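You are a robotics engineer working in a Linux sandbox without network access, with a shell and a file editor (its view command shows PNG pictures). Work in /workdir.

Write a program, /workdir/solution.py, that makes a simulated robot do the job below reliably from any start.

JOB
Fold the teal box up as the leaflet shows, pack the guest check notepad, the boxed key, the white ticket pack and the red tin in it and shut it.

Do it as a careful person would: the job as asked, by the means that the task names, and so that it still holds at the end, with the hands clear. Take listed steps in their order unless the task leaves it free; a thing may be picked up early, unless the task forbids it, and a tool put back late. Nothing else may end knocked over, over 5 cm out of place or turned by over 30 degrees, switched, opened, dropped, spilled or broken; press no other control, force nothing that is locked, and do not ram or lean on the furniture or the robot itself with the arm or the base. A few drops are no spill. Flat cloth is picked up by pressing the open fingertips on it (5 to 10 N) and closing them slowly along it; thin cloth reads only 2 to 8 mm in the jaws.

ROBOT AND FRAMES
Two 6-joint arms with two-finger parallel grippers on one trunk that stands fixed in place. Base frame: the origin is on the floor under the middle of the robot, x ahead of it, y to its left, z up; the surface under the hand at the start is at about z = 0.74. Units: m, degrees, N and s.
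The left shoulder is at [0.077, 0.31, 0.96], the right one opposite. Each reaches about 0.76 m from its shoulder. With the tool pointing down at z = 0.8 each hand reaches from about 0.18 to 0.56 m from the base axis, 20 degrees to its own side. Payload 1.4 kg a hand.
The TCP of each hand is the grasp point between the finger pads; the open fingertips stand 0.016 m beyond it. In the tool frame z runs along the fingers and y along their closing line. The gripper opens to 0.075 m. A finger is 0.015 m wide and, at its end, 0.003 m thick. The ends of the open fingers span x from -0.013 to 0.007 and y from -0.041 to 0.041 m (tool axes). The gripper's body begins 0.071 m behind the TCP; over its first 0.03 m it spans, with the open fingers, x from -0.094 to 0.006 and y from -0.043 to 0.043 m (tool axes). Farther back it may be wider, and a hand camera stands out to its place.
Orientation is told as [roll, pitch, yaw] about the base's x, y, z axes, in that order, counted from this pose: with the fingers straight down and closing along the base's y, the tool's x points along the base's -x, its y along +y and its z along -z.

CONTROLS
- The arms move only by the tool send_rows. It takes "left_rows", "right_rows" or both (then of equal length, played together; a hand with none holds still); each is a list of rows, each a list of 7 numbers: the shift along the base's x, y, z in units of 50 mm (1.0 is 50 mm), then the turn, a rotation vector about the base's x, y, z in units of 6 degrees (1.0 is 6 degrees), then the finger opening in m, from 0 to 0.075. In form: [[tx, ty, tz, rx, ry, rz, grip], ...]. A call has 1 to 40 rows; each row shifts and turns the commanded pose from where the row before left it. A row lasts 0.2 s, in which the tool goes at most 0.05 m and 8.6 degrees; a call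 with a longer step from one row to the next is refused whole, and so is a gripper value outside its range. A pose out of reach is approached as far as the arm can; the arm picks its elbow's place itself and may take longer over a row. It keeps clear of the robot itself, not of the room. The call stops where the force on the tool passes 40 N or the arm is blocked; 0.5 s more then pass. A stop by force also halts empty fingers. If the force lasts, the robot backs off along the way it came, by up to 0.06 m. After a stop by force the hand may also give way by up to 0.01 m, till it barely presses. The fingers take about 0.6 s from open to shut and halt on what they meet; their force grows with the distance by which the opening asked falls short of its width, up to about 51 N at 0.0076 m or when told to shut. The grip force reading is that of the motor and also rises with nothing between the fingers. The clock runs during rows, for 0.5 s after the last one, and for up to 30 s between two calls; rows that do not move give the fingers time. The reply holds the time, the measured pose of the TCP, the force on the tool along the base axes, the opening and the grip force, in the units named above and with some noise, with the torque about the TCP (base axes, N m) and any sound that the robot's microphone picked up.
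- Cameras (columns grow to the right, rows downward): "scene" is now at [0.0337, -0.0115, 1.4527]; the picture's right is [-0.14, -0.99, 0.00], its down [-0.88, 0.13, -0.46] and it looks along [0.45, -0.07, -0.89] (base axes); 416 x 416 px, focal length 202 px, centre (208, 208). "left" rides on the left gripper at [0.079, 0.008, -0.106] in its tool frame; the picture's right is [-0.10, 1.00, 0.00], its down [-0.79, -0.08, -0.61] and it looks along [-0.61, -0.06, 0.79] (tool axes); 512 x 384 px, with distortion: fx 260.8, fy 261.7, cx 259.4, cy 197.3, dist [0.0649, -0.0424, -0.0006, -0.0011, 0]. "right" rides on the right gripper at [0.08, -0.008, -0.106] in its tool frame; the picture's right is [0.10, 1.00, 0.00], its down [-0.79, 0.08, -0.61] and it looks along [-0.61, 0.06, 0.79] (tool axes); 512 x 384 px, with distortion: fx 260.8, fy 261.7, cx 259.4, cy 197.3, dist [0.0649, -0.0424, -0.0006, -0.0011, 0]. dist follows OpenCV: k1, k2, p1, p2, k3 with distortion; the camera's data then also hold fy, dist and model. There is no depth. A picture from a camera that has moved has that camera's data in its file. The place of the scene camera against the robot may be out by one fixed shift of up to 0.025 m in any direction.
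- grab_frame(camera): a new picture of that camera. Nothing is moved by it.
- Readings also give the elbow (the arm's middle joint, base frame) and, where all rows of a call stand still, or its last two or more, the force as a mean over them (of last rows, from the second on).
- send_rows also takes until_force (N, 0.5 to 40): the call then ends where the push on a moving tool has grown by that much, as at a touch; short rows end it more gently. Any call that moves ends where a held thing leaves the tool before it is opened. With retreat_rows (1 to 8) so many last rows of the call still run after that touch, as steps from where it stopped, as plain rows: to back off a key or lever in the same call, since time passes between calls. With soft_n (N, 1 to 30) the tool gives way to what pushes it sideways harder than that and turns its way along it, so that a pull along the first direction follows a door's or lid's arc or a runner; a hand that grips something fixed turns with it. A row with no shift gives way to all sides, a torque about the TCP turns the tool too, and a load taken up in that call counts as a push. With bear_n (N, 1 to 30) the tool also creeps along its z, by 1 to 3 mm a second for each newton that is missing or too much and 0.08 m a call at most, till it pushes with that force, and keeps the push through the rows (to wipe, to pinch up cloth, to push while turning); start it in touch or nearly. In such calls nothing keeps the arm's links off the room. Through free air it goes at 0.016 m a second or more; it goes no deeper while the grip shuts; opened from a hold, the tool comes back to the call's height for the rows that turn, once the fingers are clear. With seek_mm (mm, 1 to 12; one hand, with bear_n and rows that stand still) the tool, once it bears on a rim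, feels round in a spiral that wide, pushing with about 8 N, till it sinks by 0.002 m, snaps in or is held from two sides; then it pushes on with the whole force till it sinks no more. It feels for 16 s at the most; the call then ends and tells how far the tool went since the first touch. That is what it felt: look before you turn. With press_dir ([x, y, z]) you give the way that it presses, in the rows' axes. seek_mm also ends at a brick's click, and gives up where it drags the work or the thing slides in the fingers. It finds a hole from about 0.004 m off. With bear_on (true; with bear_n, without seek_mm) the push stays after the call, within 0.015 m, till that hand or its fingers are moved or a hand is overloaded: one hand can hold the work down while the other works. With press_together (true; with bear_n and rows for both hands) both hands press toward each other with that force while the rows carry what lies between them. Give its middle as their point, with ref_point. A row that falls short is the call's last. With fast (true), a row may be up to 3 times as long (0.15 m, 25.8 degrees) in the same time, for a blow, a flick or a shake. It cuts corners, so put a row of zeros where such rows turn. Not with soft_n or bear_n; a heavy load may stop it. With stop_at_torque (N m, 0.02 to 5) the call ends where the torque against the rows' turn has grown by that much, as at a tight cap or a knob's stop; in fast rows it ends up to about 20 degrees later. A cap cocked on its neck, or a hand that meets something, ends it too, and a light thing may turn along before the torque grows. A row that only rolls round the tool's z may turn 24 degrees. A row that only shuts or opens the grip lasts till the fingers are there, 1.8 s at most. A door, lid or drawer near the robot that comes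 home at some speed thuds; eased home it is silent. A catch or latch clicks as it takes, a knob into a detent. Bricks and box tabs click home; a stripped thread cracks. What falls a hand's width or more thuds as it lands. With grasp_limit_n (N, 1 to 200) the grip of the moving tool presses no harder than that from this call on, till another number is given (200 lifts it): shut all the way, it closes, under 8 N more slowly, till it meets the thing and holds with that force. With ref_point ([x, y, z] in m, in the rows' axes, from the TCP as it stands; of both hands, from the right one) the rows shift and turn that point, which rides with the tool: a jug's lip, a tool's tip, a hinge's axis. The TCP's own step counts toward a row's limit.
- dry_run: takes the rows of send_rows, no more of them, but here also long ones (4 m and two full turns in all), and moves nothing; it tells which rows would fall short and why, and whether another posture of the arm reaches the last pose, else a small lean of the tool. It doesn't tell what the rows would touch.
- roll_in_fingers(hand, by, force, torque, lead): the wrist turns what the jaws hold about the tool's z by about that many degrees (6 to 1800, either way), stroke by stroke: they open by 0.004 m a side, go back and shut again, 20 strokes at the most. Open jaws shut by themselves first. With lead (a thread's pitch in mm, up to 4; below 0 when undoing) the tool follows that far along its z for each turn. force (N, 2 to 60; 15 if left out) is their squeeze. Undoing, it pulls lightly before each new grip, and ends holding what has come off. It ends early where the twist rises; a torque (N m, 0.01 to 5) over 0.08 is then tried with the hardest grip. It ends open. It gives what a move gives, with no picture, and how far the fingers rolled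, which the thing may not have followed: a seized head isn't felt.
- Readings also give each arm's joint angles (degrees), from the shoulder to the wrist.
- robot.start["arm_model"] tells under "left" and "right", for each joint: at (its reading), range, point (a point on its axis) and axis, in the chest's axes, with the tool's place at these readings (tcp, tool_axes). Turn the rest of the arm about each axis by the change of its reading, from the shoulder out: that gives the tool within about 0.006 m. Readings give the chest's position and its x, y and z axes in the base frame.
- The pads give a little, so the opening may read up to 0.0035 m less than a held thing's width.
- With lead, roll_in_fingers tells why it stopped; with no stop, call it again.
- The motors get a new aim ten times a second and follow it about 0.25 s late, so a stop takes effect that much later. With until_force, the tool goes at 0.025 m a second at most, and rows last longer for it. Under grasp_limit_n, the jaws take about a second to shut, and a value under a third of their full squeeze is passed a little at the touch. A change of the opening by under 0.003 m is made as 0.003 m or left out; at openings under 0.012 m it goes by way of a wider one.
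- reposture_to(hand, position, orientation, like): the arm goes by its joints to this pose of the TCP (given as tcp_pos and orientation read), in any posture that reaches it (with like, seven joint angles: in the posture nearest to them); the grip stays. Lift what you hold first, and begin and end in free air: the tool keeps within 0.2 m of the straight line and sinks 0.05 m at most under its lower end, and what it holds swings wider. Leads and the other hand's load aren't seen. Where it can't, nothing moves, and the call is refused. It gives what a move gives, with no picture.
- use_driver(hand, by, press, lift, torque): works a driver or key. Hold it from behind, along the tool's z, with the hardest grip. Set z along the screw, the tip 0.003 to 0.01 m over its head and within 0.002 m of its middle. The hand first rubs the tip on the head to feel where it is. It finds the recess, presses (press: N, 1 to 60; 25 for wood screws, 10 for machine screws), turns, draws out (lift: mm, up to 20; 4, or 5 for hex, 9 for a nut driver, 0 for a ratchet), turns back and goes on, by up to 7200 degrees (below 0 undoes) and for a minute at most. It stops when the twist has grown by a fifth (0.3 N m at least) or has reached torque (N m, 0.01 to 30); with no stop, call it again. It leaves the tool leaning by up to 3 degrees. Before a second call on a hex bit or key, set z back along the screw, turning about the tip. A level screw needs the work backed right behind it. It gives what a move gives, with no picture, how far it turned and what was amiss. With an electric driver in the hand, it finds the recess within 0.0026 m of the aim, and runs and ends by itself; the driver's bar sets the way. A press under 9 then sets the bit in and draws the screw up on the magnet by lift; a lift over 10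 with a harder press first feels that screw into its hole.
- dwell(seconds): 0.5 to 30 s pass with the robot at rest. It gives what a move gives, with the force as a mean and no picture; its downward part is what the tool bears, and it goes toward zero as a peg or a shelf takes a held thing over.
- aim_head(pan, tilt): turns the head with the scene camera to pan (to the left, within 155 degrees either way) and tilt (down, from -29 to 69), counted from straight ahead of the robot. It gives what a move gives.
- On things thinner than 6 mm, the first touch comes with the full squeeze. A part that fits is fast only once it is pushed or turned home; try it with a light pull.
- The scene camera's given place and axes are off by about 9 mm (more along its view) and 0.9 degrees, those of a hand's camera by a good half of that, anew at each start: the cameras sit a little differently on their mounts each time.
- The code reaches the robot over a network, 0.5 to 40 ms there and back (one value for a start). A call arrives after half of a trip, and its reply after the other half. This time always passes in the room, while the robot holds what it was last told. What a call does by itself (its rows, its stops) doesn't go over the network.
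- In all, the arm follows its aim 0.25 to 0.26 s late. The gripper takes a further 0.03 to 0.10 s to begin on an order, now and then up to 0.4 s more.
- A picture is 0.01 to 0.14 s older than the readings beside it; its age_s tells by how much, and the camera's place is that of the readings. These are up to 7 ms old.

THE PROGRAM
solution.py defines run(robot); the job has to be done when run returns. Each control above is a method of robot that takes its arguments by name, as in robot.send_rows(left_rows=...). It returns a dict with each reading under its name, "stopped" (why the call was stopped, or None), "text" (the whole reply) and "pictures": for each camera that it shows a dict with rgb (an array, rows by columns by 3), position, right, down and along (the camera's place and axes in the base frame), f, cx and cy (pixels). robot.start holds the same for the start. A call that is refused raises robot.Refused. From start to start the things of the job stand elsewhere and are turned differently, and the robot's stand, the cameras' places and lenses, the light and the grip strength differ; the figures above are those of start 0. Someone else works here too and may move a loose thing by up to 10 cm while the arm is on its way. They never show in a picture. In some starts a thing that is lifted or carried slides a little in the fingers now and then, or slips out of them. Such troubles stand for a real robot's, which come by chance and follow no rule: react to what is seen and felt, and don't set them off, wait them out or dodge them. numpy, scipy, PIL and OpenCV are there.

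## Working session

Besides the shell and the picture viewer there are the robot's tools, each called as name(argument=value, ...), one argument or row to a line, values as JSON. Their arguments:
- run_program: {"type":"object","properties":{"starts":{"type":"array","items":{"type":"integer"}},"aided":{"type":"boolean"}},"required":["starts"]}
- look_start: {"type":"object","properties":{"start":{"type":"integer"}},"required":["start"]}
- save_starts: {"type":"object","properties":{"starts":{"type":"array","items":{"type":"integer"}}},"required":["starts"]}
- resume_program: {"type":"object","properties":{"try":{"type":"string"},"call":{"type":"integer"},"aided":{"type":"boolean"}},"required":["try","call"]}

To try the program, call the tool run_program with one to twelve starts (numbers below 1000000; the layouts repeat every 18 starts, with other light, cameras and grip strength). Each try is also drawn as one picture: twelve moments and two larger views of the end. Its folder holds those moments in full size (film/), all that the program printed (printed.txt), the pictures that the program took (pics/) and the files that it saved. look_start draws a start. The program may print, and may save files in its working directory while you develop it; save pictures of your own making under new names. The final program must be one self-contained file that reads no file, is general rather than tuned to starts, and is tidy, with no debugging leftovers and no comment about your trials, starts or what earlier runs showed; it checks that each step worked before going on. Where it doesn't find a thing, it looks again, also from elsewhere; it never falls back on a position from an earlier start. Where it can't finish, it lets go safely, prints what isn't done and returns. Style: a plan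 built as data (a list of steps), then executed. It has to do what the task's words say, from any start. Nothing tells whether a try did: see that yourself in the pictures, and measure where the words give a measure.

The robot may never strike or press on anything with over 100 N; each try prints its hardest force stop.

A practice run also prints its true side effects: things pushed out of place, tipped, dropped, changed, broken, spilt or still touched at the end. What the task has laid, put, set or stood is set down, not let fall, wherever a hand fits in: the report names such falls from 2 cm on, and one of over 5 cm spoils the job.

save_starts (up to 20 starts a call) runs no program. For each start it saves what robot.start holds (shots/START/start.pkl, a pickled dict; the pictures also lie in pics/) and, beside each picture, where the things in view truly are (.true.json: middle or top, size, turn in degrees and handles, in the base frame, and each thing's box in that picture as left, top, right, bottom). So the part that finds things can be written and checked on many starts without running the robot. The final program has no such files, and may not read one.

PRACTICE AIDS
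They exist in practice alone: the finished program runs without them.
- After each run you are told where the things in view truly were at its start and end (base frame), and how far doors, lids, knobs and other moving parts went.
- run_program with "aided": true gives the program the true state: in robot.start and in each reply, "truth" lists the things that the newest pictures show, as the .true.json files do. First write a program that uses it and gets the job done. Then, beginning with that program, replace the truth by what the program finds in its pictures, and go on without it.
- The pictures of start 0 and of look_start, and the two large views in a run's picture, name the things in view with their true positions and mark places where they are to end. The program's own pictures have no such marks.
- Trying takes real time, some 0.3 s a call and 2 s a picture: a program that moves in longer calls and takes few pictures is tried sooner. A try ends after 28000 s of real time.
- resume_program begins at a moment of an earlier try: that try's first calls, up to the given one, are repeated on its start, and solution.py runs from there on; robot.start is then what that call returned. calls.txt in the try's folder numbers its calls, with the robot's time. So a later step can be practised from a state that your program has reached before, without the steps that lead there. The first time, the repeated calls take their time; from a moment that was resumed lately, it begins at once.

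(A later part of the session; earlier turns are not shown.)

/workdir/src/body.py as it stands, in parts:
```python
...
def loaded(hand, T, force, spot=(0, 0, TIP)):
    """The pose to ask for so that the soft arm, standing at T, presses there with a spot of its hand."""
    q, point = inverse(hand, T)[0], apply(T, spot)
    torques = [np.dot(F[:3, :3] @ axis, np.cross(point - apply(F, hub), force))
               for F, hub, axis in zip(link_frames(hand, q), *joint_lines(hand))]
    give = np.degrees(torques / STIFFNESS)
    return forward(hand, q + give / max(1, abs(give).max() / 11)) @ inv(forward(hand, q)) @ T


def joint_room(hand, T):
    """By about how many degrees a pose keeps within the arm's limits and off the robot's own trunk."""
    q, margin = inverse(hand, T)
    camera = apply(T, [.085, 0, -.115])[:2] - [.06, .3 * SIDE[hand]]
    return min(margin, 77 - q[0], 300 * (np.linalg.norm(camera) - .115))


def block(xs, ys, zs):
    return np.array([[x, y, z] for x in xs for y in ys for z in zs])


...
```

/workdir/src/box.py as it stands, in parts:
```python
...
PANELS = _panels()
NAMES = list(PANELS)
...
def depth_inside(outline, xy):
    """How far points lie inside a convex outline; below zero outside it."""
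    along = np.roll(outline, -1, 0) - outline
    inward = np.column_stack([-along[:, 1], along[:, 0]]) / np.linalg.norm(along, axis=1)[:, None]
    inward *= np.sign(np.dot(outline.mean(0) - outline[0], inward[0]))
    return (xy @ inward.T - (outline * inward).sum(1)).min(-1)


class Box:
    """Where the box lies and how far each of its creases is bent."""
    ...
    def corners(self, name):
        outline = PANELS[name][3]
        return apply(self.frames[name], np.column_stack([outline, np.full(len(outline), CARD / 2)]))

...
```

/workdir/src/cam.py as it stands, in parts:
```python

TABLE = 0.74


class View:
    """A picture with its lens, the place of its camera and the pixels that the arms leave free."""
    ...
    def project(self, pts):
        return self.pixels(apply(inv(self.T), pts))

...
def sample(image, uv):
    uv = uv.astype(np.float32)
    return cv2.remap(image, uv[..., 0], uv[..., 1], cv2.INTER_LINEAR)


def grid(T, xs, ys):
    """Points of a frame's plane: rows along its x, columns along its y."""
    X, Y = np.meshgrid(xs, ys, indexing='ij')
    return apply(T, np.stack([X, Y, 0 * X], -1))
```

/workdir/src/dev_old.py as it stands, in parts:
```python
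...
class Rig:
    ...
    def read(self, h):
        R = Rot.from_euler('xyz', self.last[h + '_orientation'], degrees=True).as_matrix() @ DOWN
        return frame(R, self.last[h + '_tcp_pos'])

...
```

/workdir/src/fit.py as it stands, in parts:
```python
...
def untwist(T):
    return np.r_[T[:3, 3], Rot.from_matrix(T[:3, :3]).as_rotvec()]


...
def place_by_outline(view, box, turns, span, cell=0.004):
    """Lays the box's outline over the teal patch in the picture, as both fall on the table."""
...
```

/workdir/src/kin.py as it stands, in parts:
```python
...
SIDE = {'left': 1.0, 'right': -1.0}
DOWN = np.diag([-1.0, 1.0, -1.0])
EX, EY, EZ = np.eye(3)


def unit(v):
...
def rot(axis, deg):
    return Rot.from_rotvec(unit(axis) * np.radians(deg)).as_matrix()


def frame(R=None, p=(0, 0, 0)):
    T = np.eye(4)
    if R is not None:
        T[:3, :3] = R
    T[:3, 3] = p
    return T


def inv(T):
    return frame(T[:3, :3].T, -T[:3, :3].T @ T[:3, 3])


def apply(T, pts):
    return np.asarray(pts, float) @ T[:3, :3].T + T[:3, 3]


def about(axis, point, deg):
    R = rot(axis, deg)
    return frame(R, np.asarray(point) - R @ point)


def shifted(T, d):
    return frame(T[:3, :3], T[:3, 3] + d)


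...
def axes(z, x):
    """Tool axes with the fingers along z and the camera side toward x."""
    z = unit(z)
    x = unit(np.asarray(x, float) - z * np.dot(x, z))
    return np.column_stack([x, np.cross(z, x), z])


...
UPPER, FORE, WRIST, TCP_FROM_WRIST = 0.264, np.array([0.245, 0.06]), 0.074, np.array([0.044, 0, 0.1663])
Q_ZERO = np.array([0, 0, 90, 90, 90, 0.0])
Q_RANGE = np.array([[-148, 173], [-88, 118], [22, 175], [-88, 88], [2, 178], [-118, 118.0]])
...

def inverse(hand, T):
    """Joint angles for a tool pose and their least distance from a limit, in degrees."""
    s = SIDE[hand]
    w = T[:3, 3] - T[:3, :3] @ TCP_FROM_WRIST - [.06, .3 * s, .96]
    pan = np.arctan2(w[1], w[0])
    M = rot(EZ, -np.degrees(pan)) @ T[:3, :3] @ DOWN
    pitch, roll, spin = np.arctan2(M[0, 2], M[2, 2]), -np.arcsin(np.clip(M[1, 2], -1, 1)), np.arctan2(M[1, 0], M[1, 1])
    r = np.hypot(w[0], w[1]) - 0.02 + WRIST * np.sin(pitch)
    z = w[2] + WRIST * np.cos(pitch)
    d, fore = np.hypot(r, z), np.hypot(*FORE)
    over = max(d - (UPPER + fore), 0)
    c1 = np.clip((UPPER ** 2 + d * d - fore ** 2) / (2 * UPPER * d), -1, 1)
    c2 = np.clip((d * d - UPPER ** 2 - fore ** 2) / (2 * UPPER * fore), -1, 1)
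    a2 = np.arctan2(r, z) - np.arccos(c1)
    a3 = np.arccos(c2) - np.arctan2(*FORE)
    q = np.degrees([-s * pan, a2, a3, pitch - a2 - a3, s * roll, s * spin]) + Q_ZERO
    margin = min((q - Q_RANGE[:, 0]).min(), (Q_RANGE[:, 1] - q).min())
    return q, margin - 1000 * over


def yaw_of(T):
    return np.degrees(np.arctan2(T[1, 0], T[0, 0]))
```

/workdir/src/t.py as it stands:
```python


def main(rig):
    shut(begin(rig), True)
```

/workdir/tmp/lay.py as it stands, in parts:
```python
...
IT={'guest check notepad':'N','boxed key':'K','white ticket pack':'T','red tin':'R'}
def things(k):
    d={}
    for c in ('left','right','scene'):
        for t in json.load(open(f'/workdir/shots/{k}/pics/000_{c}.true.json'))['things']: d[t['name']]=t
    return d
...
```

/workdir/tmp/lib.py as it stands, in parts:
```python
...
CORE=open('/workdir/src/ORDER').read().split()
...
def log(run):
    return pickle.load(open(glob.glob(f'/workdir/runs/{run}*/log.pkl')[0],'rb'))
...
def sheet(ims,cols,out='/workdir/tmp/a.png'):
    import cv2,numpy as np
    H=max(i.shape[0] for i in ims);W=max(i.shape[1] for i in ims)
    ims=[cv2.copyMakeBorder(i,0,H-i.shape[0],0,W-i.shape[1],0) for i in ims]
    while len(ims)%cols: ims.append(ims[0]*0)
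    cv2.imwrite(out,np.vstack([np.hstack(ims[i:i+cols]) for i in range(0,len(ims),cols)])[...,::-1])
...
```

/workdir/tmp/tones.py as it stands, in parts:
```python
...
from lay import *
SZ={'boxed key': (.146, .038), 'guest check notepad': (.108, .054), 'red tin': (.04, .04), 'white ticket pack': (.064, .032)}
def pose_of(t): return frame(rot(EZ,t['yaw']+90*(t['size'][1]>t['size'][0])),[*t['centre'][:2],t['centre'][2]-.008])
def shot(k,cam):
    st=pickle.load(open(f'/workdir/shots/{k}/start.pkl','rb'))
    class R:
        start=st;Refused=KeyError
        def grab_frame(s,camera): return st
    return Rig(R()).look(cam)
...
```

```bash
cd /workdir && mkdir -p old && cp -r src old/src5 && mkdir -p old/exp && mv src/e[0-9]*.py src/t.py src/dev_old.py old/exp/ && python3 - <<'P'
import re
p='/workdir/src/kin.py'; s=open(p).read()
a=s.index('def inverse(hand, T):'); b=s.index('def yaw_of')
s=s[:a]+'''def inverse(hand, T):
    """Joint angles for tool poses, in degrees. Beyond its reach the elbow is given as more than straight."""
    s = SIDE[hand]
    x, y, z = np.moveaxis(T[..., :3, 3] - T[..., :3, :3] @ TCP_FROM_WRIST - [.06, .3 * s, .96], -1, 0)
    pan = np.arctan2(y, x)
    M = np.moveaxis(T[..., :3, :3] @ DOWN, (-2, -1), (0, 1))
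    ahead, across = np.cos(pan) * M[0] + np.sin(pan) * M[1], np.cos(pan) * M[1] - np.sin(pan) * M[0]
    pitch, roll, spin = np.arctan2(ahead[2], M[2, 2]), -np.arcsin(np.clip(across[2], -1, 1)), np.arctan2(across[0], across[1])
    r, z = np.hypot(x, y) - 0.02 + WRIST * np.sin(pitch), z + WRIST * np.cos(pitch)
    d, fore = np.hypot(r, z), np.hypot(*FORE)
    upper = np.arctan2(r, z) - np.arccos(np.clip((UPPER ** 2 + d * d - fore ** 2) / (2 * UPPER * d), -1, 1))
    bend = np.arccos(np.clip((d * d - UPPER ** 2 - fore ** 2) / (2 * UPPER * fore), -1, 1)) - np.arctan2(*FORE)
    bend = bend - 10 * np.maximum(d - UPPER - fore, 0)
    return np.degrees(np.stack([-s * pan, upper, bend, pitch - upper - bend, s * roll, s * spin], -1)) + Q_ZERO


def level(x, y, yaw):
    """A frame that lies on the table."""
    return frame(rot(EZ, yaw), [x, y, TABLE])


'''+s[b:]
s=s.replace("EX, EY, EZ = np.eye(3)\n","EX, EY, EZ = np.eye(3)\nTABLE = 0.74\n")
s=s.replace('''    return np.asarray(pts, float) @ T[:3, :3].T + T[:3, 3]
''','''    return np.asarray(pts, float) @ T[:3, :3].T + T[:3, 3]


def apply_all(frames, pts):
    """Each of the points in each of the frames."""
    return pts @ np.swapaxes(frames[..., :3, :3], -1, -2) + frames[..., None, :3, 3]
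''')
open(p,'w').write(s)
p='/workdir/src/cam.py'; s=open(p).read(); s=s.replace("TABLE = 0.74\n\n\n",""); open(p,'w').write(s)
p='/workdir/src/body.py'; s=open(p).read()
s=s.replace("q, point = inverse(hand, T)[0], apply(T, spot)","q, point = inverse(hand, T), apply(T, spot)")
a=s.index('def joint_room'); b=s.index('def block')
s=s[:a]+'''def joint_room(hand, T, offsets=0.0):
    """By about how many degrees poses keep within the arm's limits and off the robot's own trunk."""
    q = inverse(hand, T) - offsets
    camera = apply_all(T, np.array([[.085, 0, -.115]]))[..., 0, :2] - [.06, .3 * SIDE[hand]]
    limits = np.minimum(q - Q_RANGE[:, 0], Q_RANGE[:, 1] - q).min(-1)
    return np.min([limits, 77 - q[..., 0], 300 * (np.linalg.norm(camera, axis=-1) - .115)], 0)


'''+s[b:]
open(p,'w').write(s)
p='/workdir/src/rig.py'; s=open(p).read(); s=re.sub(r'(inverse\(hand, [^\n]*?\))\[0\]',r'\1',s); open(p,'w').write(s)
P
grep -n "inverse(" src/rig.py src/calib.py
cat > src/table.py <<'E'


THICK = .016
NOTEPAD, KEY, TICKETS, TIN = 'guest check notepad', 'boxed key', 'white ticket pack', 'red tin'
SIZES = {NOTEPAD: (.108, .054), KEY: (.146, .038), TICKETS: (.064, .032), TIN: (.04, .04)}

# Colours as (brightness, red, blue) against the table's mat, on a log scale: the least and the most of each.
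LOOKS = {NOTEPAD: [((-.5, -.24, .16), (.7, -.07, .32)), ((.3, -.2, .1), (.7, -.03, .3))],
         KEY: [((-1.2, .08, -.12), (-.25, .2, .05)), ((-1.0, .1, -.4), (-.1, .22, -.1))],
         TICKETS: [((.05, .05, .01), (.7, .17, .08)), ((-.2, .12, .01), (.4, .28, .1))],
         TIN: [((-.9, .33, -.7), (.1, .95, .02))],
         'mat': [((-1.1, -.03, -.03), (.25, .025, .03))],
         'card': [((-1.5, -1.3, -.1), (.5, -.35, .2))],
         'wood': [((0, .14, -.4), (.6, .26, -.1))],
         'grey': [((-.3, -.03, .09), (.5, .04, .16)), ((-2.5, -.05, -.05), (-1.2, .05, .15))]}


def tones(rgb, mat):
    c = np.log((rgb + 8) / (mat + 8))
    return np.stack([c.mean(-1), c[..., 0] - c[..., 1], c[..., 2] - c[..., 1]], -1)


def unlike(tone, kind):
    """How far colours lie outside those of a kind of thing."""
    return np.min([np.linalg.norm((tone - np.clip(tone, *ends)) / (.15, .035, .04), axis=-1) for ends in LOOKS[kind]], 0)


def mat_colour(views, box):
    """The commonest colour round the far part of the flat box."""
    P = grid(box.T, np.arange(-.22, .22, .008), np.arange(-.25, .38, .008)).reshape(-1, 3)
    depth = np.max([depth_inside(PANELS[n][3], apply(inv(box.T), P)[:, :2]) for n in NAMES], 0)
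    P = P[None, (depth < -.015) & (depth > -.06) & (P[:, 0] > box.T[0, 3] - .04)]
    colours = np.vstack([sample(v.smooth, uv)[(sample(v.free, uv) > 0) & (sample(v.teal, uv) < .15)] for v in views for uv in [v.project(P)]])
    tone = tones(colours, 0) / (.3, .04, .04)
    alike = np.linalg.norm(tone[::10, None] - tone, axis=2) < 1
    return np.median(colours[alike[alike.sum(1).argmax()]], 0)


def footprint(name, T, margin=0.0):
    length, width = np.array(SIZES[name]) / 2 + margin
    return apply(T, [(-length, -width, 0), (length, -width, 0), (length, width, 0), (-length, width, 0)])


def find_thing(view, mat, name, middle, span, cell, allowed=None):
    """The place, at the height of the middle and within a span of it, that looks most like a thing, and how much so."""
    length, width = SIZES[name]
    reach = int((np.hypot(length, width) / 2 + .016) / cell)
    steps = np.arange(-int(span / cell) - reach, int(span / cell) + reach + 1) * cell
    P = grid(frame(None, middle + THICK * EZ), steps, steps)
    uv = view.project(P)
    tone = tones(sample(view.smooth, uv), mat)
    others = np.min([unlike(tone, kind) for kind in LOOKS if kind != name], 0)
    votes = (np.clip(others - unlike(tone, name) * 1.5, -1, 1) * sample(view.free, uv)).astype(np.float32)
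    P = P[reach:-reach, reach:-reach] - THICK * EZ
    barred = 0 if allowed is None else 9 * ~allowed(P)
    near = np.arange(-reach, reach + 1) * cell
    best = (-np.inf, None)
    for yaw in (0,) if name == TIN else range(0, 180, 3):
        x, y, _ = np.moveaxis(abs(grid(frame(rot(EZ, -yaw)), near, near)), -1, 0)
        outside = np.hypot(x, y) - width / 2 if name == TIN else np.maximum(x - length / 2, y - width / 2)
        face, ring = np.clip(.5 - outside / cell, 0, 1), (outside > .004) & (outside < .014)
        match = cv2.matchTemplate(votes, (face / face.sum() - .5 * ring / ring.sum()).astype(np.float32), cv2.TM_CCORR) - barred
        i, j = np.unravel_index(match.argmax(), match.shape)
        if match[i, j] > best[0]:
            best = (match[i, j], frame(rot(EZ, yaw), P[i, j]))
    return best[::-1]


class Table:
    """The table top as one picture from above shows it: its edges, and what stands on it and has to be kept clear of."""
    CELL, CORNER, SHAPE = .005, np.array([0, -.95, TABLE]), (200, 310)

    def __init__(self, view, mat, box):
        uv = view.project(grid(frame(None, self.CORNER), *(np.arange(n) * self.CELL for n in self.SHAPE)))
        self.bare = ndimage.binary_opening((unlike(tones(sample(view.smooth, uv), mat), 'mat') < 1) & (sample(view.free, uv) > 0),
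                                           np.ones((3, 3)))
        self.blank = self.cover([box.corners(n) for n in NAMES], .02)
        labels, _ = ndimage.label(self.bare)
        self.bare = np.isin(labels, labels[self.cover([box.corners(n) for n in NAMES], .03) & self.bare])
        xy = np.argwhere(self.bare) * self.CELL + self.CORNER[:2]
        turns = [rot(EZ, yaw)[:2, :2] for yaw in np.arange(-10, 10.1, .5)]
        self.axes = min(turns, key=lambda R: np.prod(np.diff(np.percentile(xy @ R, (.3, 99.7), axis=0), axis=0)))
        (self.front, _), (_, self.left) = np.percentile(xy @ self.axes, (.3, 99.7), axis=0) + [[-.012], [.012]]

    def cover(self, outlines, margin):
        mask = np.zeros(self.SHAPE, np.uint8)
        for outline in outlines:
            cv2.fillConvexPoly(mask, np.round((outline - self.CORNER)[:, 1::-1] / self.CELL).astype(np.int32), 1)
        return ndimage.distance_transform_edt(mask == 0) * self.CELL <= margin

    def inset(self, points):
        """How far points lie inside the near and the left edge."""
        xy = points[..., :2] @ self.axes
        return np.minimum(xy[..., 0] - self.front, self.left - xy[..., 1])

    def mark_obstacles(self, things):
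        """All that is neither mat nor part of the job is in the way: low at the front of the table, tall at its back."""
        P = grid(frame(None, self.CORNER), *(np.arange(n) * self.CELL for n in self.SHAPE))
        ours = self.blank | self.cover([footprint(name, T) for name, T in things.items()], .03)
        taken = ndimage.binary_opening(~self.bare & ~ours & (self.inset(P) > .025), np.ones((4, 4)))
        back = P[..., :2] @ self.axes[:, 0] > self.front + .33
        self.distances = [(height, ndimage.distance_transform_edt(~mask) * self.CELL) for height, mask in ((.05, taken), (.28, taken & back))]

    def clearance(self, points):
        i, j = np.moveaxis(np.clip((points - self.CORNER)[..., :2] / self.CELL + .5, 0, np.subtract(self.SHAPE, 1)).astype(int), -1, 0)
        return np.min([np.maximum(far[i, j] - self.CELL, points[..., 2] - TABLE - height) for height, far in self.distances], 0)
E
cat > tmp/t_table.py <<'P'
import sys; sys.path.insert(0,'tmp')
import lib; lib.CORE[:]='kin.py body.py cam.py box.py fit.py rig.py table.py'.split()
from tones import *
import time
ims=[]
for k in range(18):
    d=things(k); b=d['teal box']; v=shot(k,'scene')
    box,_=place_by_outline(v,Box(level(*b['centre'][:2],b['yaw'])),range(-6,7,2),.06)
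    off=box.T[:3,3]-[*b['centre'][:2],TABLE]
    mat=mat_colour([v],box); tb=Table(v,mat,box); out=f'{k:2d} front {tb.front:.3f} left {tb.left:.3f} yaw {yaw_of(tb.axes):.1f} '; found={}
    t0=time.time()
    for n in SIZES:
        T,sc=find_thing(v,mat,n,np.array([.48,0,TABLE]),.36,.003,lambda P: tb.inset(P)>-.005)
        e=untwist(inv(shifted(pose_of(d[n]),off))@T) if n in d else np.full(6,9)
        out+=f' {IT[n]} {sc:.2f} {np.hypot(*e[:2])*1000:.0f}/{(np.degrees(e[5])+90)%180-90 if n!=TIN else 0:.0f}'
        if np.hypot(*e[:2])<.03: found[n]=T
    print(out,round(time.time()-t0,1),d.get('leaflet',{}).get('centre'),d.get('leaflet',{}).get('yaw'))
    tb.mark_obstacles(found)
    P=grid(frame(None,[0,0,TABLE]),np.arange(.80,.12,-.004),np.arange(.48,-.8,-.004)); im=sample(v.rgb,v.project(P)).copy()
    im[tb.clearance(P)<.001,0]=255; im[tb.clearance(P+[0,0,.1])<.001,2]=255; im[abs(tb.inset(P))<.002]=(255,255,0); ims.append(im)
sheet(ims,4)
P
python3 tmp/t_table.py
```

```text
src/rig.py:39:        return forward(hand, inverse(hand, T) + self.offsets[hand])
src/rig.py:43:        return forward(hand, np.clip(inverse(hand, T) - self.offsets[hand], *(Q_RANGE + (.5, -.5)).T))
src/rig.py:52:        return inverse(hand, self.pose(hand))
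src/rig.py:86:        a, b = (np.clip(inverse(hand, way[-1]), *Q_RANGE.T) for way in (up, down))
 0 front 0.296 left 0.305 yaw -1.0  N 1.24 7/-1 K 1.31 4/-1 T 1.35 4/-2 R 1.47 3/0 0.5 None None
 1 front 0.212 left 0.165 yaw 4.0  N 0.66 16/-4 K 1.19 15/3 T 1.04 134/-29 R 1.43 10/0 0.5 None None
 2 front 0.321 left 0.165 yaw -1.0  N 0.51 11/41 K 1.18 5/1 T 1.25 15/-1 R 1.43 11/0 0.5 None None
 3 front 0.190 left 0.304 yaw -0.5  N 1.27 5/-1 K 1.37 4/0 T 1.08 226/-26 R 1.20 3/0 0.4 None None
 4 front 0.233 left 0.332 yaw 0.0  N 1.19 6/0 K 1.30 9/0 T 1.12 126/72 R 1.48 8/0 0.4 None None
 5 front 0.255 left 0.127 yaw 4.0  N 0.26 44/-32 K 1.19 4/-1 T 0.67 4/-3 R 1.42 6/0 0.4 None None
 6 front 0.228 left 0.242 yaw 0.0  N 0.99 9/-1 K 1.38 11/0 T 1.45 12/-2 R 1.23 16/0 0.4 None None
 7 front 0.293 left 0.185 yaw 0.5  N 1.06 9/-2 K 1.21 7/-3 T 1.46 2/0 R 1.47 7/0 0.5 None None
 8 front 0.248 left 0.287 yaw 0.0  N 0.72 6/-1 K 1.46 10/0 T 1.33 3/-4 R 1.39 7/0 0.4 None None
 9 front 0.363 left 0.100 yaw 1.0  N 0.27 365/84 K 0.52 16/5 T 1.01 112/34 R 1.04 13/0 0.4 None None
10 front 0.198 left 0.292 yaw 0.0  N 0.99 10/-6 K 1.18 6/2 T 1.15 11/-6 R 1.13 5/0 0.5 None None
11 front 0.293 left 0.298 yaw -2.0  N 1.08 13/3 K 1.30 19/0 T 0.98 146/62 R 0.31 112/0 0.4 None None
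12 front 0.189 left 0.203 yaw 1.0  N 1.16 8/2 K 1.27 14/0 T 1.26 14/4 R 0.85 12/0 0.6 None None
13 front 0.196 left 0.204 yaw -1.0  N 1.20 9/-1 K 1.13 6/-1 T 1.41 6/0 R 1.43 3/0 0.4 [0.659, -0.155, 0.873] -84.0
14 front 0.208 left 0.292 yaw 0.0  N 1.03 8/1 K 1.28 12/1 T 1.19 9/0 R 1.42 11/0 0.4 None None
15 front 0.248 left 0.297 yaw 0.0  N 1.39 9/0 K 1.35 13/0 T 1.34 13/-4 R 1.44 17/0 0.4 None None
16 front 0.241 left 0.220 yaw -0.5  N 1.10 4/1 K 1.33 9/-2 T 1.07 223/23 R 1.44 16/0 0.5 None None
17 front 0.225 left 0.295 yaw 0.5  N 0.29 35/-63 K 1.22 9/-1 T 1.05 254/21 R 1.48 12/0 0.5 None None
```

View /workdir/tmp/a.png

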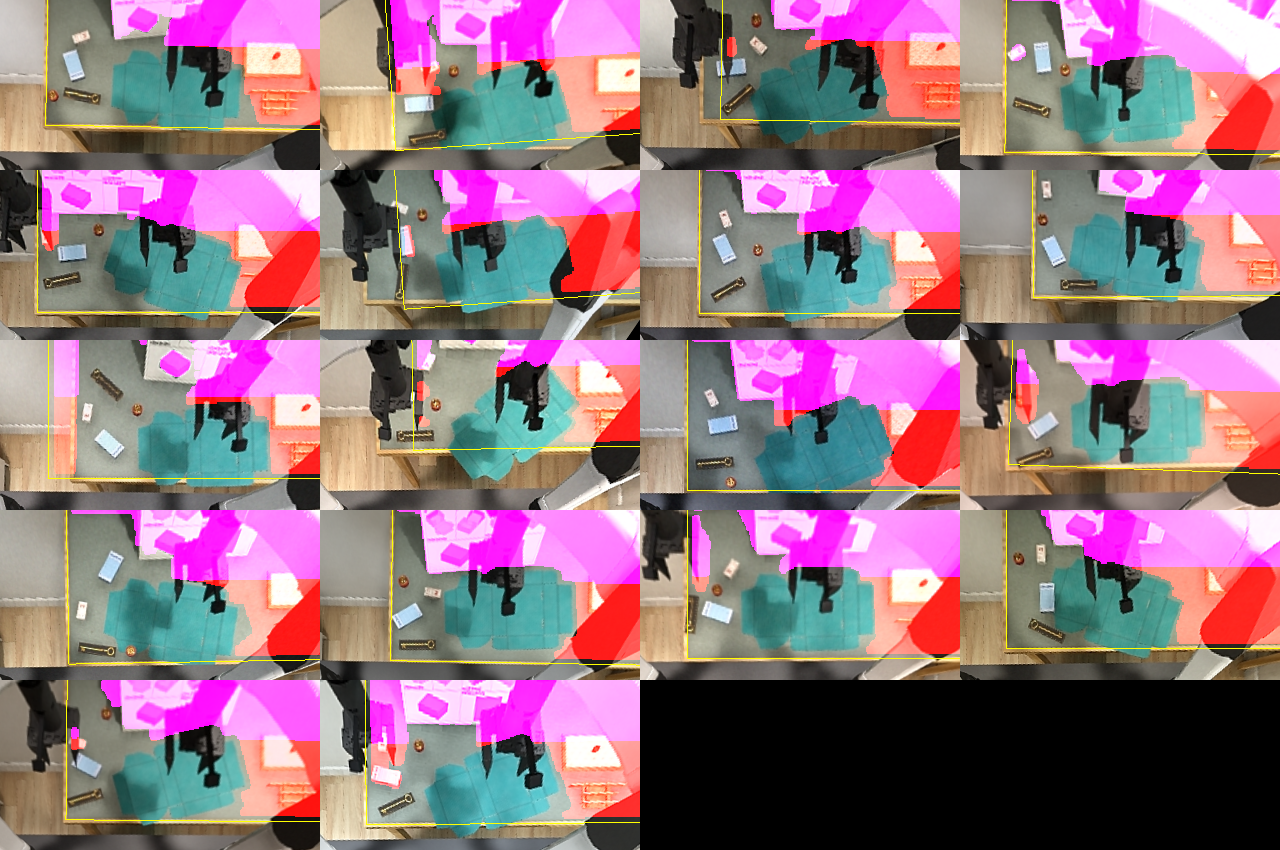

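```bash
cd /workdir && python3 - <<'P'
p='/workdir/src/table.py'; s=open(p).read()
a=s.index('    tone = tones(sample(view.smooth, uv), mat)\n    others'); b=s.index('    P = P[reach:-reach')
s=s[:a]+'''    tone, free = tones(sample(view.smooth, uv), mat), sample(view.free, uv)
    far = {kind: unlike(tone, kind) for kind in LOOKS}
    votes = np.clip(np.min([far[kind] for kind in LOOKS if kind != name], 0) - 1.5 * far[name], -1, 1) * free
    ground = (np.clip(2 - np.minimum(far['mat'], far['card']), 0, 1) * free - np.maximum(votes, 0)).astype(np.float32)
'''+s[b:]
s=s.replace("""        match = cv2.matchTemplate(votes, (face / face.sum() - .5 * ring / ring.sum()).astype(np.float32), cv2.TM_CCORR) - barred
""","""        match = sum(cv2.matchTemplate(image.astype(np.float32), (mask / mask.sum()).astype(np.float32), cv2.TM_CCORR)
                    for image, mask in ((votes, face), (ground * .7, ring))) - barred
""").replace("(np.clip(2 - np.minimum(far['mat'], far['card']), 0, 1) * free - np.maximum(votes, 0)).astype(np.float32)","np.clip(2 - np.minimum(far['mat'], far['card']), 0, 1) * free - np.maximum(votes, 0)")
a=s.index('class Table:')
s=s[:a]+'''class Table:
    """The table top as one picture from above shows it: its edges, and what stands on it and has to be kept clear of."""
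    CELL, CORNER, SHAPE = .005, np.array([0, -.95, TABLE]), (200, 310)

    def __init__(self, view, mat, box):
        self.cells = grid(frame(None, self.CORNER), *(np.arange(n) * self.CELL for n in self.SHAPE))
        uv = view.project(self.cells)
        tone = tones(sample(view.smooth, uv), mat)
        even = np.linalg.norm([ndimage.gaussian_gradient_magnitude(tone[..., k], .7) / most for k, most in enumerate((.05, .025, .025))], axis=0) < 1
        labels, _ = ndimage.label(ndimage.binary_opening(even & (unlike(tone, 'mat') < 1) & (sample(view.free, uv) > 0), np.ones((3, 3))))
        self.blank = self.distance([box.corners(n) for n in NAMES])
        self.bare = np.isin(labels, labels[(self.blank < .03) & (labels > 0)])
        self.front = np.percentile(self.cells[self.bare, 0], .3) - .015
        self.left = np.percentile(self.cells[self.bare, 1], 99.7) + .015
        self.mark_obstacles({})

    def distance(self, outlines):
        mask = np.ones(self.SHAPE, np.uint8)
        for outline in outlines:
            cv2.fillConvexPoly(mask, np.round((outline - self.CORNER)[:, 1::-1] / self.CELL).astype(np.int32), 0)
        return ndimage.distance_transform_edt(mask) * self.CELL

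    def read(self, field, points):
        i, j = np.moveaxis(np.clip((points - self.CORNER)[..., :2] / self.CELL + .5, 0, np.subtract(self.SHAPE, 1)).astype(int), -1, 0)
        return field[i, j]

    def inset(self, points):
        """How far points lie inside the near and the left edge."""
        return np.minimum(points[..., 0] - self.front, self.left - points[..., 1])

    def mark_obstacles(self, things):
        """All that is neither mat nor part of the job is in the way: low at the front of the table, tall at its back."""
        ours = (self.blank < .015) | (self.distance([footprint(name, T) for name, T in things.items()]) < .025 if things else False)
        taken = ndimage.binary_opening(~ndimage.binary_dilation(self.bare) & ~ours & (self.inset(self.cells) > .025), np.ones((5, 5)))
        tall = taken & (self.cells[..., 0] > self.front + .33)
        self.obstacles = [(height, ndimage.distance_transform_edt(~mask) * self.CELL) for height, mask in ((.05, taken), (.28, tall))]

    def clearance(self, points):
        return np.min([np.maximum(self.read(far, points) - self.CELL, points[..., 2] - TABLE - height) for height, far in self.obstacles], 0)
'''
open(p,'w').write(s)
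P
sed -i 's/ yaw {yaw_of(tb.axes):.1f}//; s/,round(time.time()-t0,1),d.get.*$/)/' tmp/t_table.py; python3 tmp/t_table.py
```

```text
 0 front 0.295 left 0.291  N 1.37 7/-1 K 1.50 4/-1 T 1.59 5/-2 R 1.29 0/0
 1 front 0.250 left 0.090  N 0.70 11/-1 K 1.31 11/3 T 1.17 135/-23 R 1.36 10/0
 2 front 0.325 left 0.150  N 0.60 13/41 K 1.34 4/1 T 1.50 15/-4 R 1.25 8/0
 3 front 0.195 left 0.295  N 1.32 5/-1 K 1.57 4/0 T 1.31 226/-29 R 1.10 3/0
 4 front 0.240 left 0.330  N 1.25 6/0 K 1.50 9/0 T 1.32 250/54 R 1.34 8/0
 5 front 0.285 left 0.180  N 0.35 307/79 K 1.22 4/-1 T 0.76 18/-69 R 1.35 6/0
 6 front 0.235 left 0.240  N 1.16 12/-1 K 1.58 11/0 T 1.67 12/-2 R 1.18 16/0
 7 front 0.300 left 0.180  N 1.21 1/-2 K 1.39 7/-3 T 1.66 4/0 R 1.19 11/0
 8 front 0.250 left 0.185  N 0.92 3/-1 K 1.66 10/0 T 1.57 3/-4 R 1.32 7/0
 9 front 0.370 left 0.070  N 0.39 365/84 K 0.53 22/2 T 1.41 116/37 R 0.95 13/0
10 front 0.205 left 0.290  N 1.04 7/-6 K 1.39 6/2 T 1.46 9/-3 R 0.96 8/0
11 front 0.330 left 0.285  N 1.19 13/3 K 1.33 16/0 T 1.31 150/62 R 0.26 163/0
12 front 0.195 left 0.208  N 1.27 9/2 K 1.45 14/3 T 1.49 14/4 R 0.93 12/0
13 front 0.195 left 0.190  N 1.26 9/-1 K 1.33 6/-1 T 1.57 6/-3 R 1.35 3/0
14 front 0.210 left 0.290  N 1.16 8/-2 K 1.21 12/1 T 1.49 9/0 R 1.29 11/0
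15 front 0.250 left 0.295  N 1.53 9/0 K 1.49 13/3 T 1.61 10/2 R 1.28 17/0
16 front 0.245 left 0.210  N 1.18 7/-2 K 1.41 9/-2 T 1.40 221/14 R 1.31 16/0
17 front 0.230 left 0.295  N 0.39 397/-63 K 1.42 8/2 T 1.29 287/69 R 1.31 12/0
```

View /workdir/tmp/a.png

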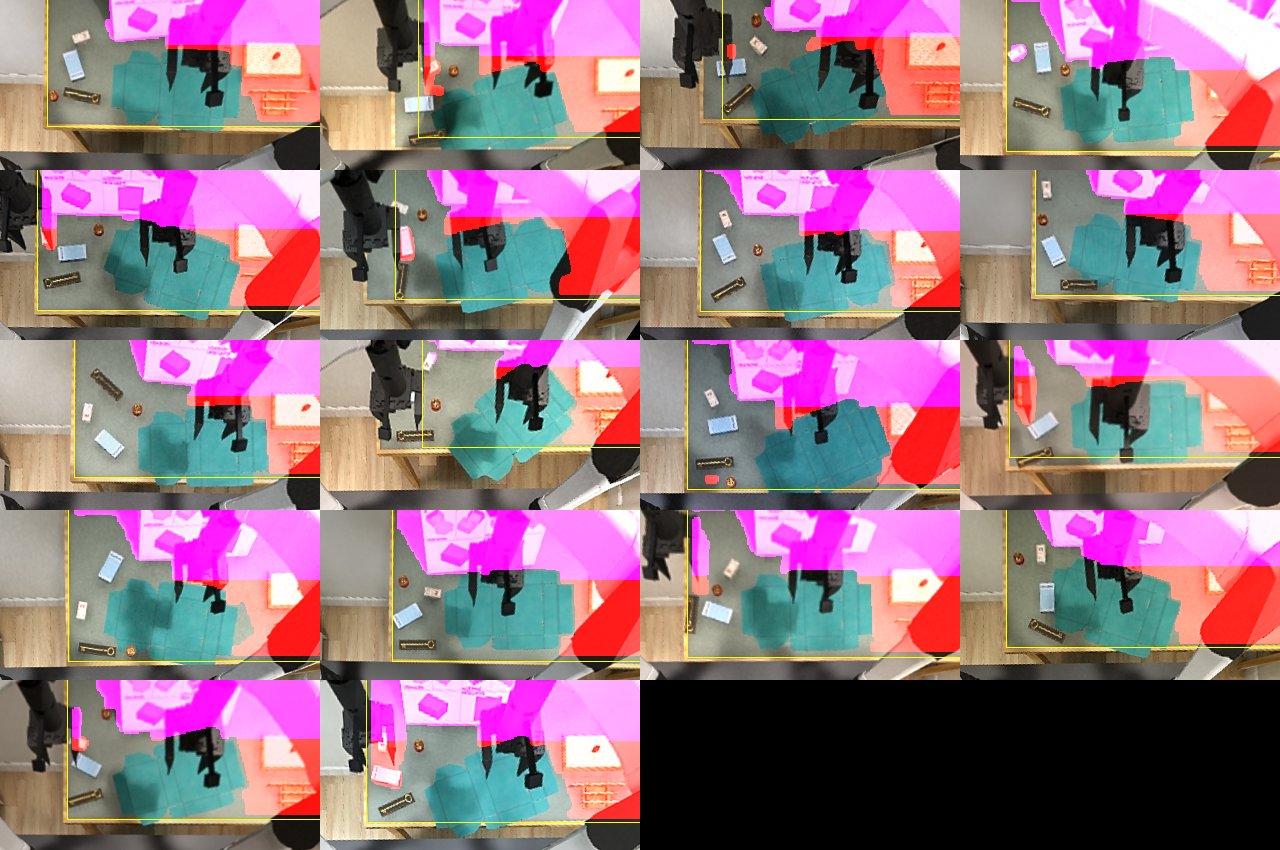

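```bash
cd /workdir && grep -hE "^ +#(19|20)[0-9]|choose|radius|#18" runs/031_*/printed.txt | cut -c1-150; cut -c1-150 runs/036_*/printed.txt; grep -hE "see|raised|choose" runs/030_*/printed.txt | head -8 | cut -c1-150; cat old/exp/e10.py old/exp/e11.py | head -50
```

```text
  choose roll 23.7 {'hand': 'right', 'along': -0.01, 'slant': 0, 'flip': -1}
   #183 front behind [ 64  70 100  43] lean -36.3 gap 45.0 0.1 F [-3 -3  1] -0.0  [0.416, -0.284]
   #185 front up [-16  75  20  49] lean -36.2 gap 45.0 0.1 F [2 1 0] 0.0 front:86 top:4 inner:56 [0.416, -0.284]
   #187 front rolled 160 [-29  70   4  45] lean -37.9 gap 41.8 0.1 F [2 1 1] 0.0 front:90 top:6 inner:65 front ear-:91 front ear+:91 [0.416, -0.284]
   #189 front rolled 180 [-38  57   0  42] lean -21.6 gap 41.8 0.1 F [1 1 2] 0.1 front:91 top:10 inner:86 front ear-:92 front ear+:93 [0.416, -0.284]
   #191 front rolled 200 [-43  43  -1  40] lean -3.4 gap 41.8 0.0 F [1 0 2] 0.0 front:90 top:10 inner:104 front ear-:91 front ear+:91 [0.416, -0.284]
   #193 front rolled 220 [-38  37  -1  35] lean -2.7 gap 36.9 0.4 F [ 0 -1  5] 0.0 front:90 top:12 inner:111 front ear-:90 front ear+:91 [0.416, -0.28
   #195 front rolled 235 [-31  33  -1  32] lean -1.8 gap 30.7 3.4 F [ 1  0 12] 0.1 front:90 top:16 inner:117 front ear-:90 front ear+:90 [0.416, -0.28
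   #197 front rolled 250 [-23  32   0  31] lean -1.8 gap 22.9 10.4 F [ 0 -2 14] -0.0 front:90 top:27 inner:118 side-:86 [0.416, -0.284]
   #199 front rolled 260 [-15  30   0  29] lean -1.5 gap 15.2 13.5 F [ 2 -1 12] -0.0 front:90 top:39 inner:120 side-:87 side+:87 [0.416, -0.284]
   #201 front rolled 270 [-5 28  0 27] lean -1.2 gap 5.3 33.3 F [ 1  1 12] -0.1 front:90 top:53 inner:126 side-:88 front ear-:90 side+:88 [0.416, -0.2
   #204 front light 14 [-4 22  1 22] lean -1.2 gap 5.6 17.4 F [0 1 5] -0.2 front:90 top:53 inner:126 side-:88 front ear-:90 side+:88 [0.416, -0.284]
   #206 front drag 20 [-5 16  1 15] lean -1.7 gap 5.9 15.2 F [ 0  0 22] -0.1 front:90 top:55 inner:124 side-:88 front ear-:90 side+:88 [0.416, -0.284]
   #209 front light 14 [-5  2  1  2] lean -1.6 gap 5.9 16.0 F [0 0 0] -0.1 front:90 top:54 inner:126 side-:88 front ear-:90 side+:88 [0.416, -0.284]
   #204 front heel -3 0 0 [-17  30   3  28] lean -5.3 gap 20.5 0.9 F [0 4 0] 0.0 front:89 top:38 inner:118 side-:88 side+:88 [0.415, -0.284]
   #206 front heel -3 0 12 [-16  23   5  21] lean -5.2 gap 20.8 1.3 F [-1  0 15] -0.1 front:89 top:48 inner:114 side-:88 side+:88 [0.415, -0.284]
   #208 front heel -3 6 25 [-21  19  -1  16] lean -6.6 gap 20.8 4.6 F [ 3 -4 27] -0.3 front:90 top:84 inner:76 side-:89 side+:89 [0.415, -0.284]
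  ! 209 ['heel', 'main', 'run'] stopped in row 5 (right hand): the held thing left the tool; the commanded pose is now the []
   #210 front heel 0 0 0 [-16  23   4  22] lean -4.6 gap 19.8 1.2 F [-1  0  1] 0.0 front:89 top:70 inner:91 side-:89 side+:89 [0.415, -0.286]
   #212 front squeezed [-7 21 -1 21] lean -3.5 gap 6.2 11.9 F [ 0 -2  0] -0.1 front:90 top:74 inner:106 side-:89 side+:89 [0.416, -0.282]
   #214 front squeezed [-7 21 -1 21] lean -3.4 gap 6.2 10.4 F [1 2 1] -0.1 front:90 top:74 inner:106 side-:89 side+:89 [0.416, -0.282]
   #216 front heel 0 0 8 [-6 20  0 20] lean -0.3 gap 6.2 10.2 F [ 0  1 12] 0.0 front:90 top:75 inner:105 side-:89 side+:89 [0.416, -0.282]
   #218 front heel 0 0 15 [-7 18 -1 18] lean -0.1 gap 6.2 10.6 F [ 0  5 17] -0.0 front:90 top:81 inner:99 side-:89 side+:89 [0.416, -0.282]
  sound 219 heard: click, click
   #220 front heel 0 0 28 [-7 15  0 15] lean -0.2 gap 6.2 10.6 F [-1  0 29] -0.0 front:90 top:88 inner:92 side-:89 side+:89 [0.416, -0.282]
   #222 front heel 0 6 30 [-10  13  -4  13] lean -0.7 gap 6.2 10.4 F [ 3  1 30] -0.1 front:90 top:89 inner:92 side-:89 front ear-:90 side+:89 [0.416, 
   #224 front squeezed [-9 13 -4 13] lean -0.4 gap 5.6 51.2 F [ 4  1 31] -0.2 front:90 top:89 inner:91 side-:89 side+:89 [0.416, -0.282]
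   #226 front eased [-13  25   7  25] lean -0.2 gap 19.5 0.0 F [0 1 0] 0.0 front:90 top:89 inner:91 side-:89 side+:89 [0.416, -0.281]
  see #229 [ 0.419 -0.282] 0.2 share 0.69 err [ 1  2  0 -1] side-:90/89 side+:86/89
  choose inner 10.8 {'hand': 'right', 'along': 0, 'slant': 15, 'flip': -1}
   #175 front raised [-30  84 -30  85] lean 54.2 gap 0.9 50.7 F [ 2 -1  3] -0.2 front:79 top:6 inner:62 side-:83 front ear-:88 side+:85 front ear+:88 
  see #180 [ 0.419 -0.285] 0.7 share 0.65 err [1 1 0 0] front:41/42 inner:53/45 side-:90/83 front ear-:83/88 side+:89/85 front ear+:86/88
  choose roll 23.7 {'hand': 'right', 'along': -0.01, 'slant': 0, 'flip': -1}


def main(rig):
    job = begin(rig)
    hand = 'right'
    for name, along, flip in (('top', -.02, 1), ('wing-', .215, -1)):
        length = SPAN[name.rstrip('+-')]
        inside, wide = .012, min(OPEN, length + .018)
        K = crease_frame(job.box, name, along)
        flip = max((1, -1), key=lambda f: joint_room(hand, tip_pose(on_crease(K, 0, 0, f), K[:3, 3])))
        def pose(lean, gap, z=CARD / 2):
            return tip_pose(on_crease(K, lean, 0, flip), apply(K, [-inside, 0, z]), -flip * gap / 2)
        rig.travel({hand: pose(0, wide, .06)}, grip={hand: wide}, rest=2)
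        print(name, rig.joints(hand).round())
        for press, pinch, lean in ((24, 13, -3), (24, 13, -1), (24, 9, -1), (32, 13, -1), (16, 9, -1), (32, 17, -1)):
            rig.move({hand: [pose(0, wide, .06)]}, grip={hand: wide}, rest=2)
            job.observe(hand)
            K = crease_frame(job.box, name, along)
            rig.move({hand: [pose(-1.5, wide, .012), pose(-1.5, wide, 0)]}, step=.03, rest=1)
            job.trace(hand, K, flip, 'touch', False)
            rig.move({hand: [loaded(hand, pose(lean, wide), -press * EZ, -flip * wide / 2)]}, step=.02, rest=1)
            job.trace(hand, K, flip, f'press {press} {lean}', False)
            rig.move({hand: [loaded(hand, pose(lean, length + inside), -press * EZ, -flip * (length + inside) / 2)]}, grip={hand: 0}, grasp_limit_n=pinch, rest=4)
            job.trace(hand, K, flip, f'pinch {pinch}', False)
            rig.move({hand: [pose(-1.5, wide)]}, grip={hand: wide}, rest=1)


def main(rig):
    job = begin(rig)
    for name, places in (('side+', (0, -.03, .03)), ('inner', (0, -.03, .03)), ('wing+', (.22,)), ('wing-', (.22,)), ('flap', (0, -.03, .03))):
        try:
            s = job.stance_for(name, places, ['right'], 0)
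            hand = s.hand
            rig.travel({hand: s.pose(0, (.022, .08))}, grip={hand: OPEN}, rest=2)
            job.observe(hand, 'scene')
            s.anchor(job.box)
            job.pry(s, 30)
            job.trace(s, 'after')
            rig.move({hand: [s.pose(0, (.022, .08))]})
        except Failed as e:
            print(e)
```

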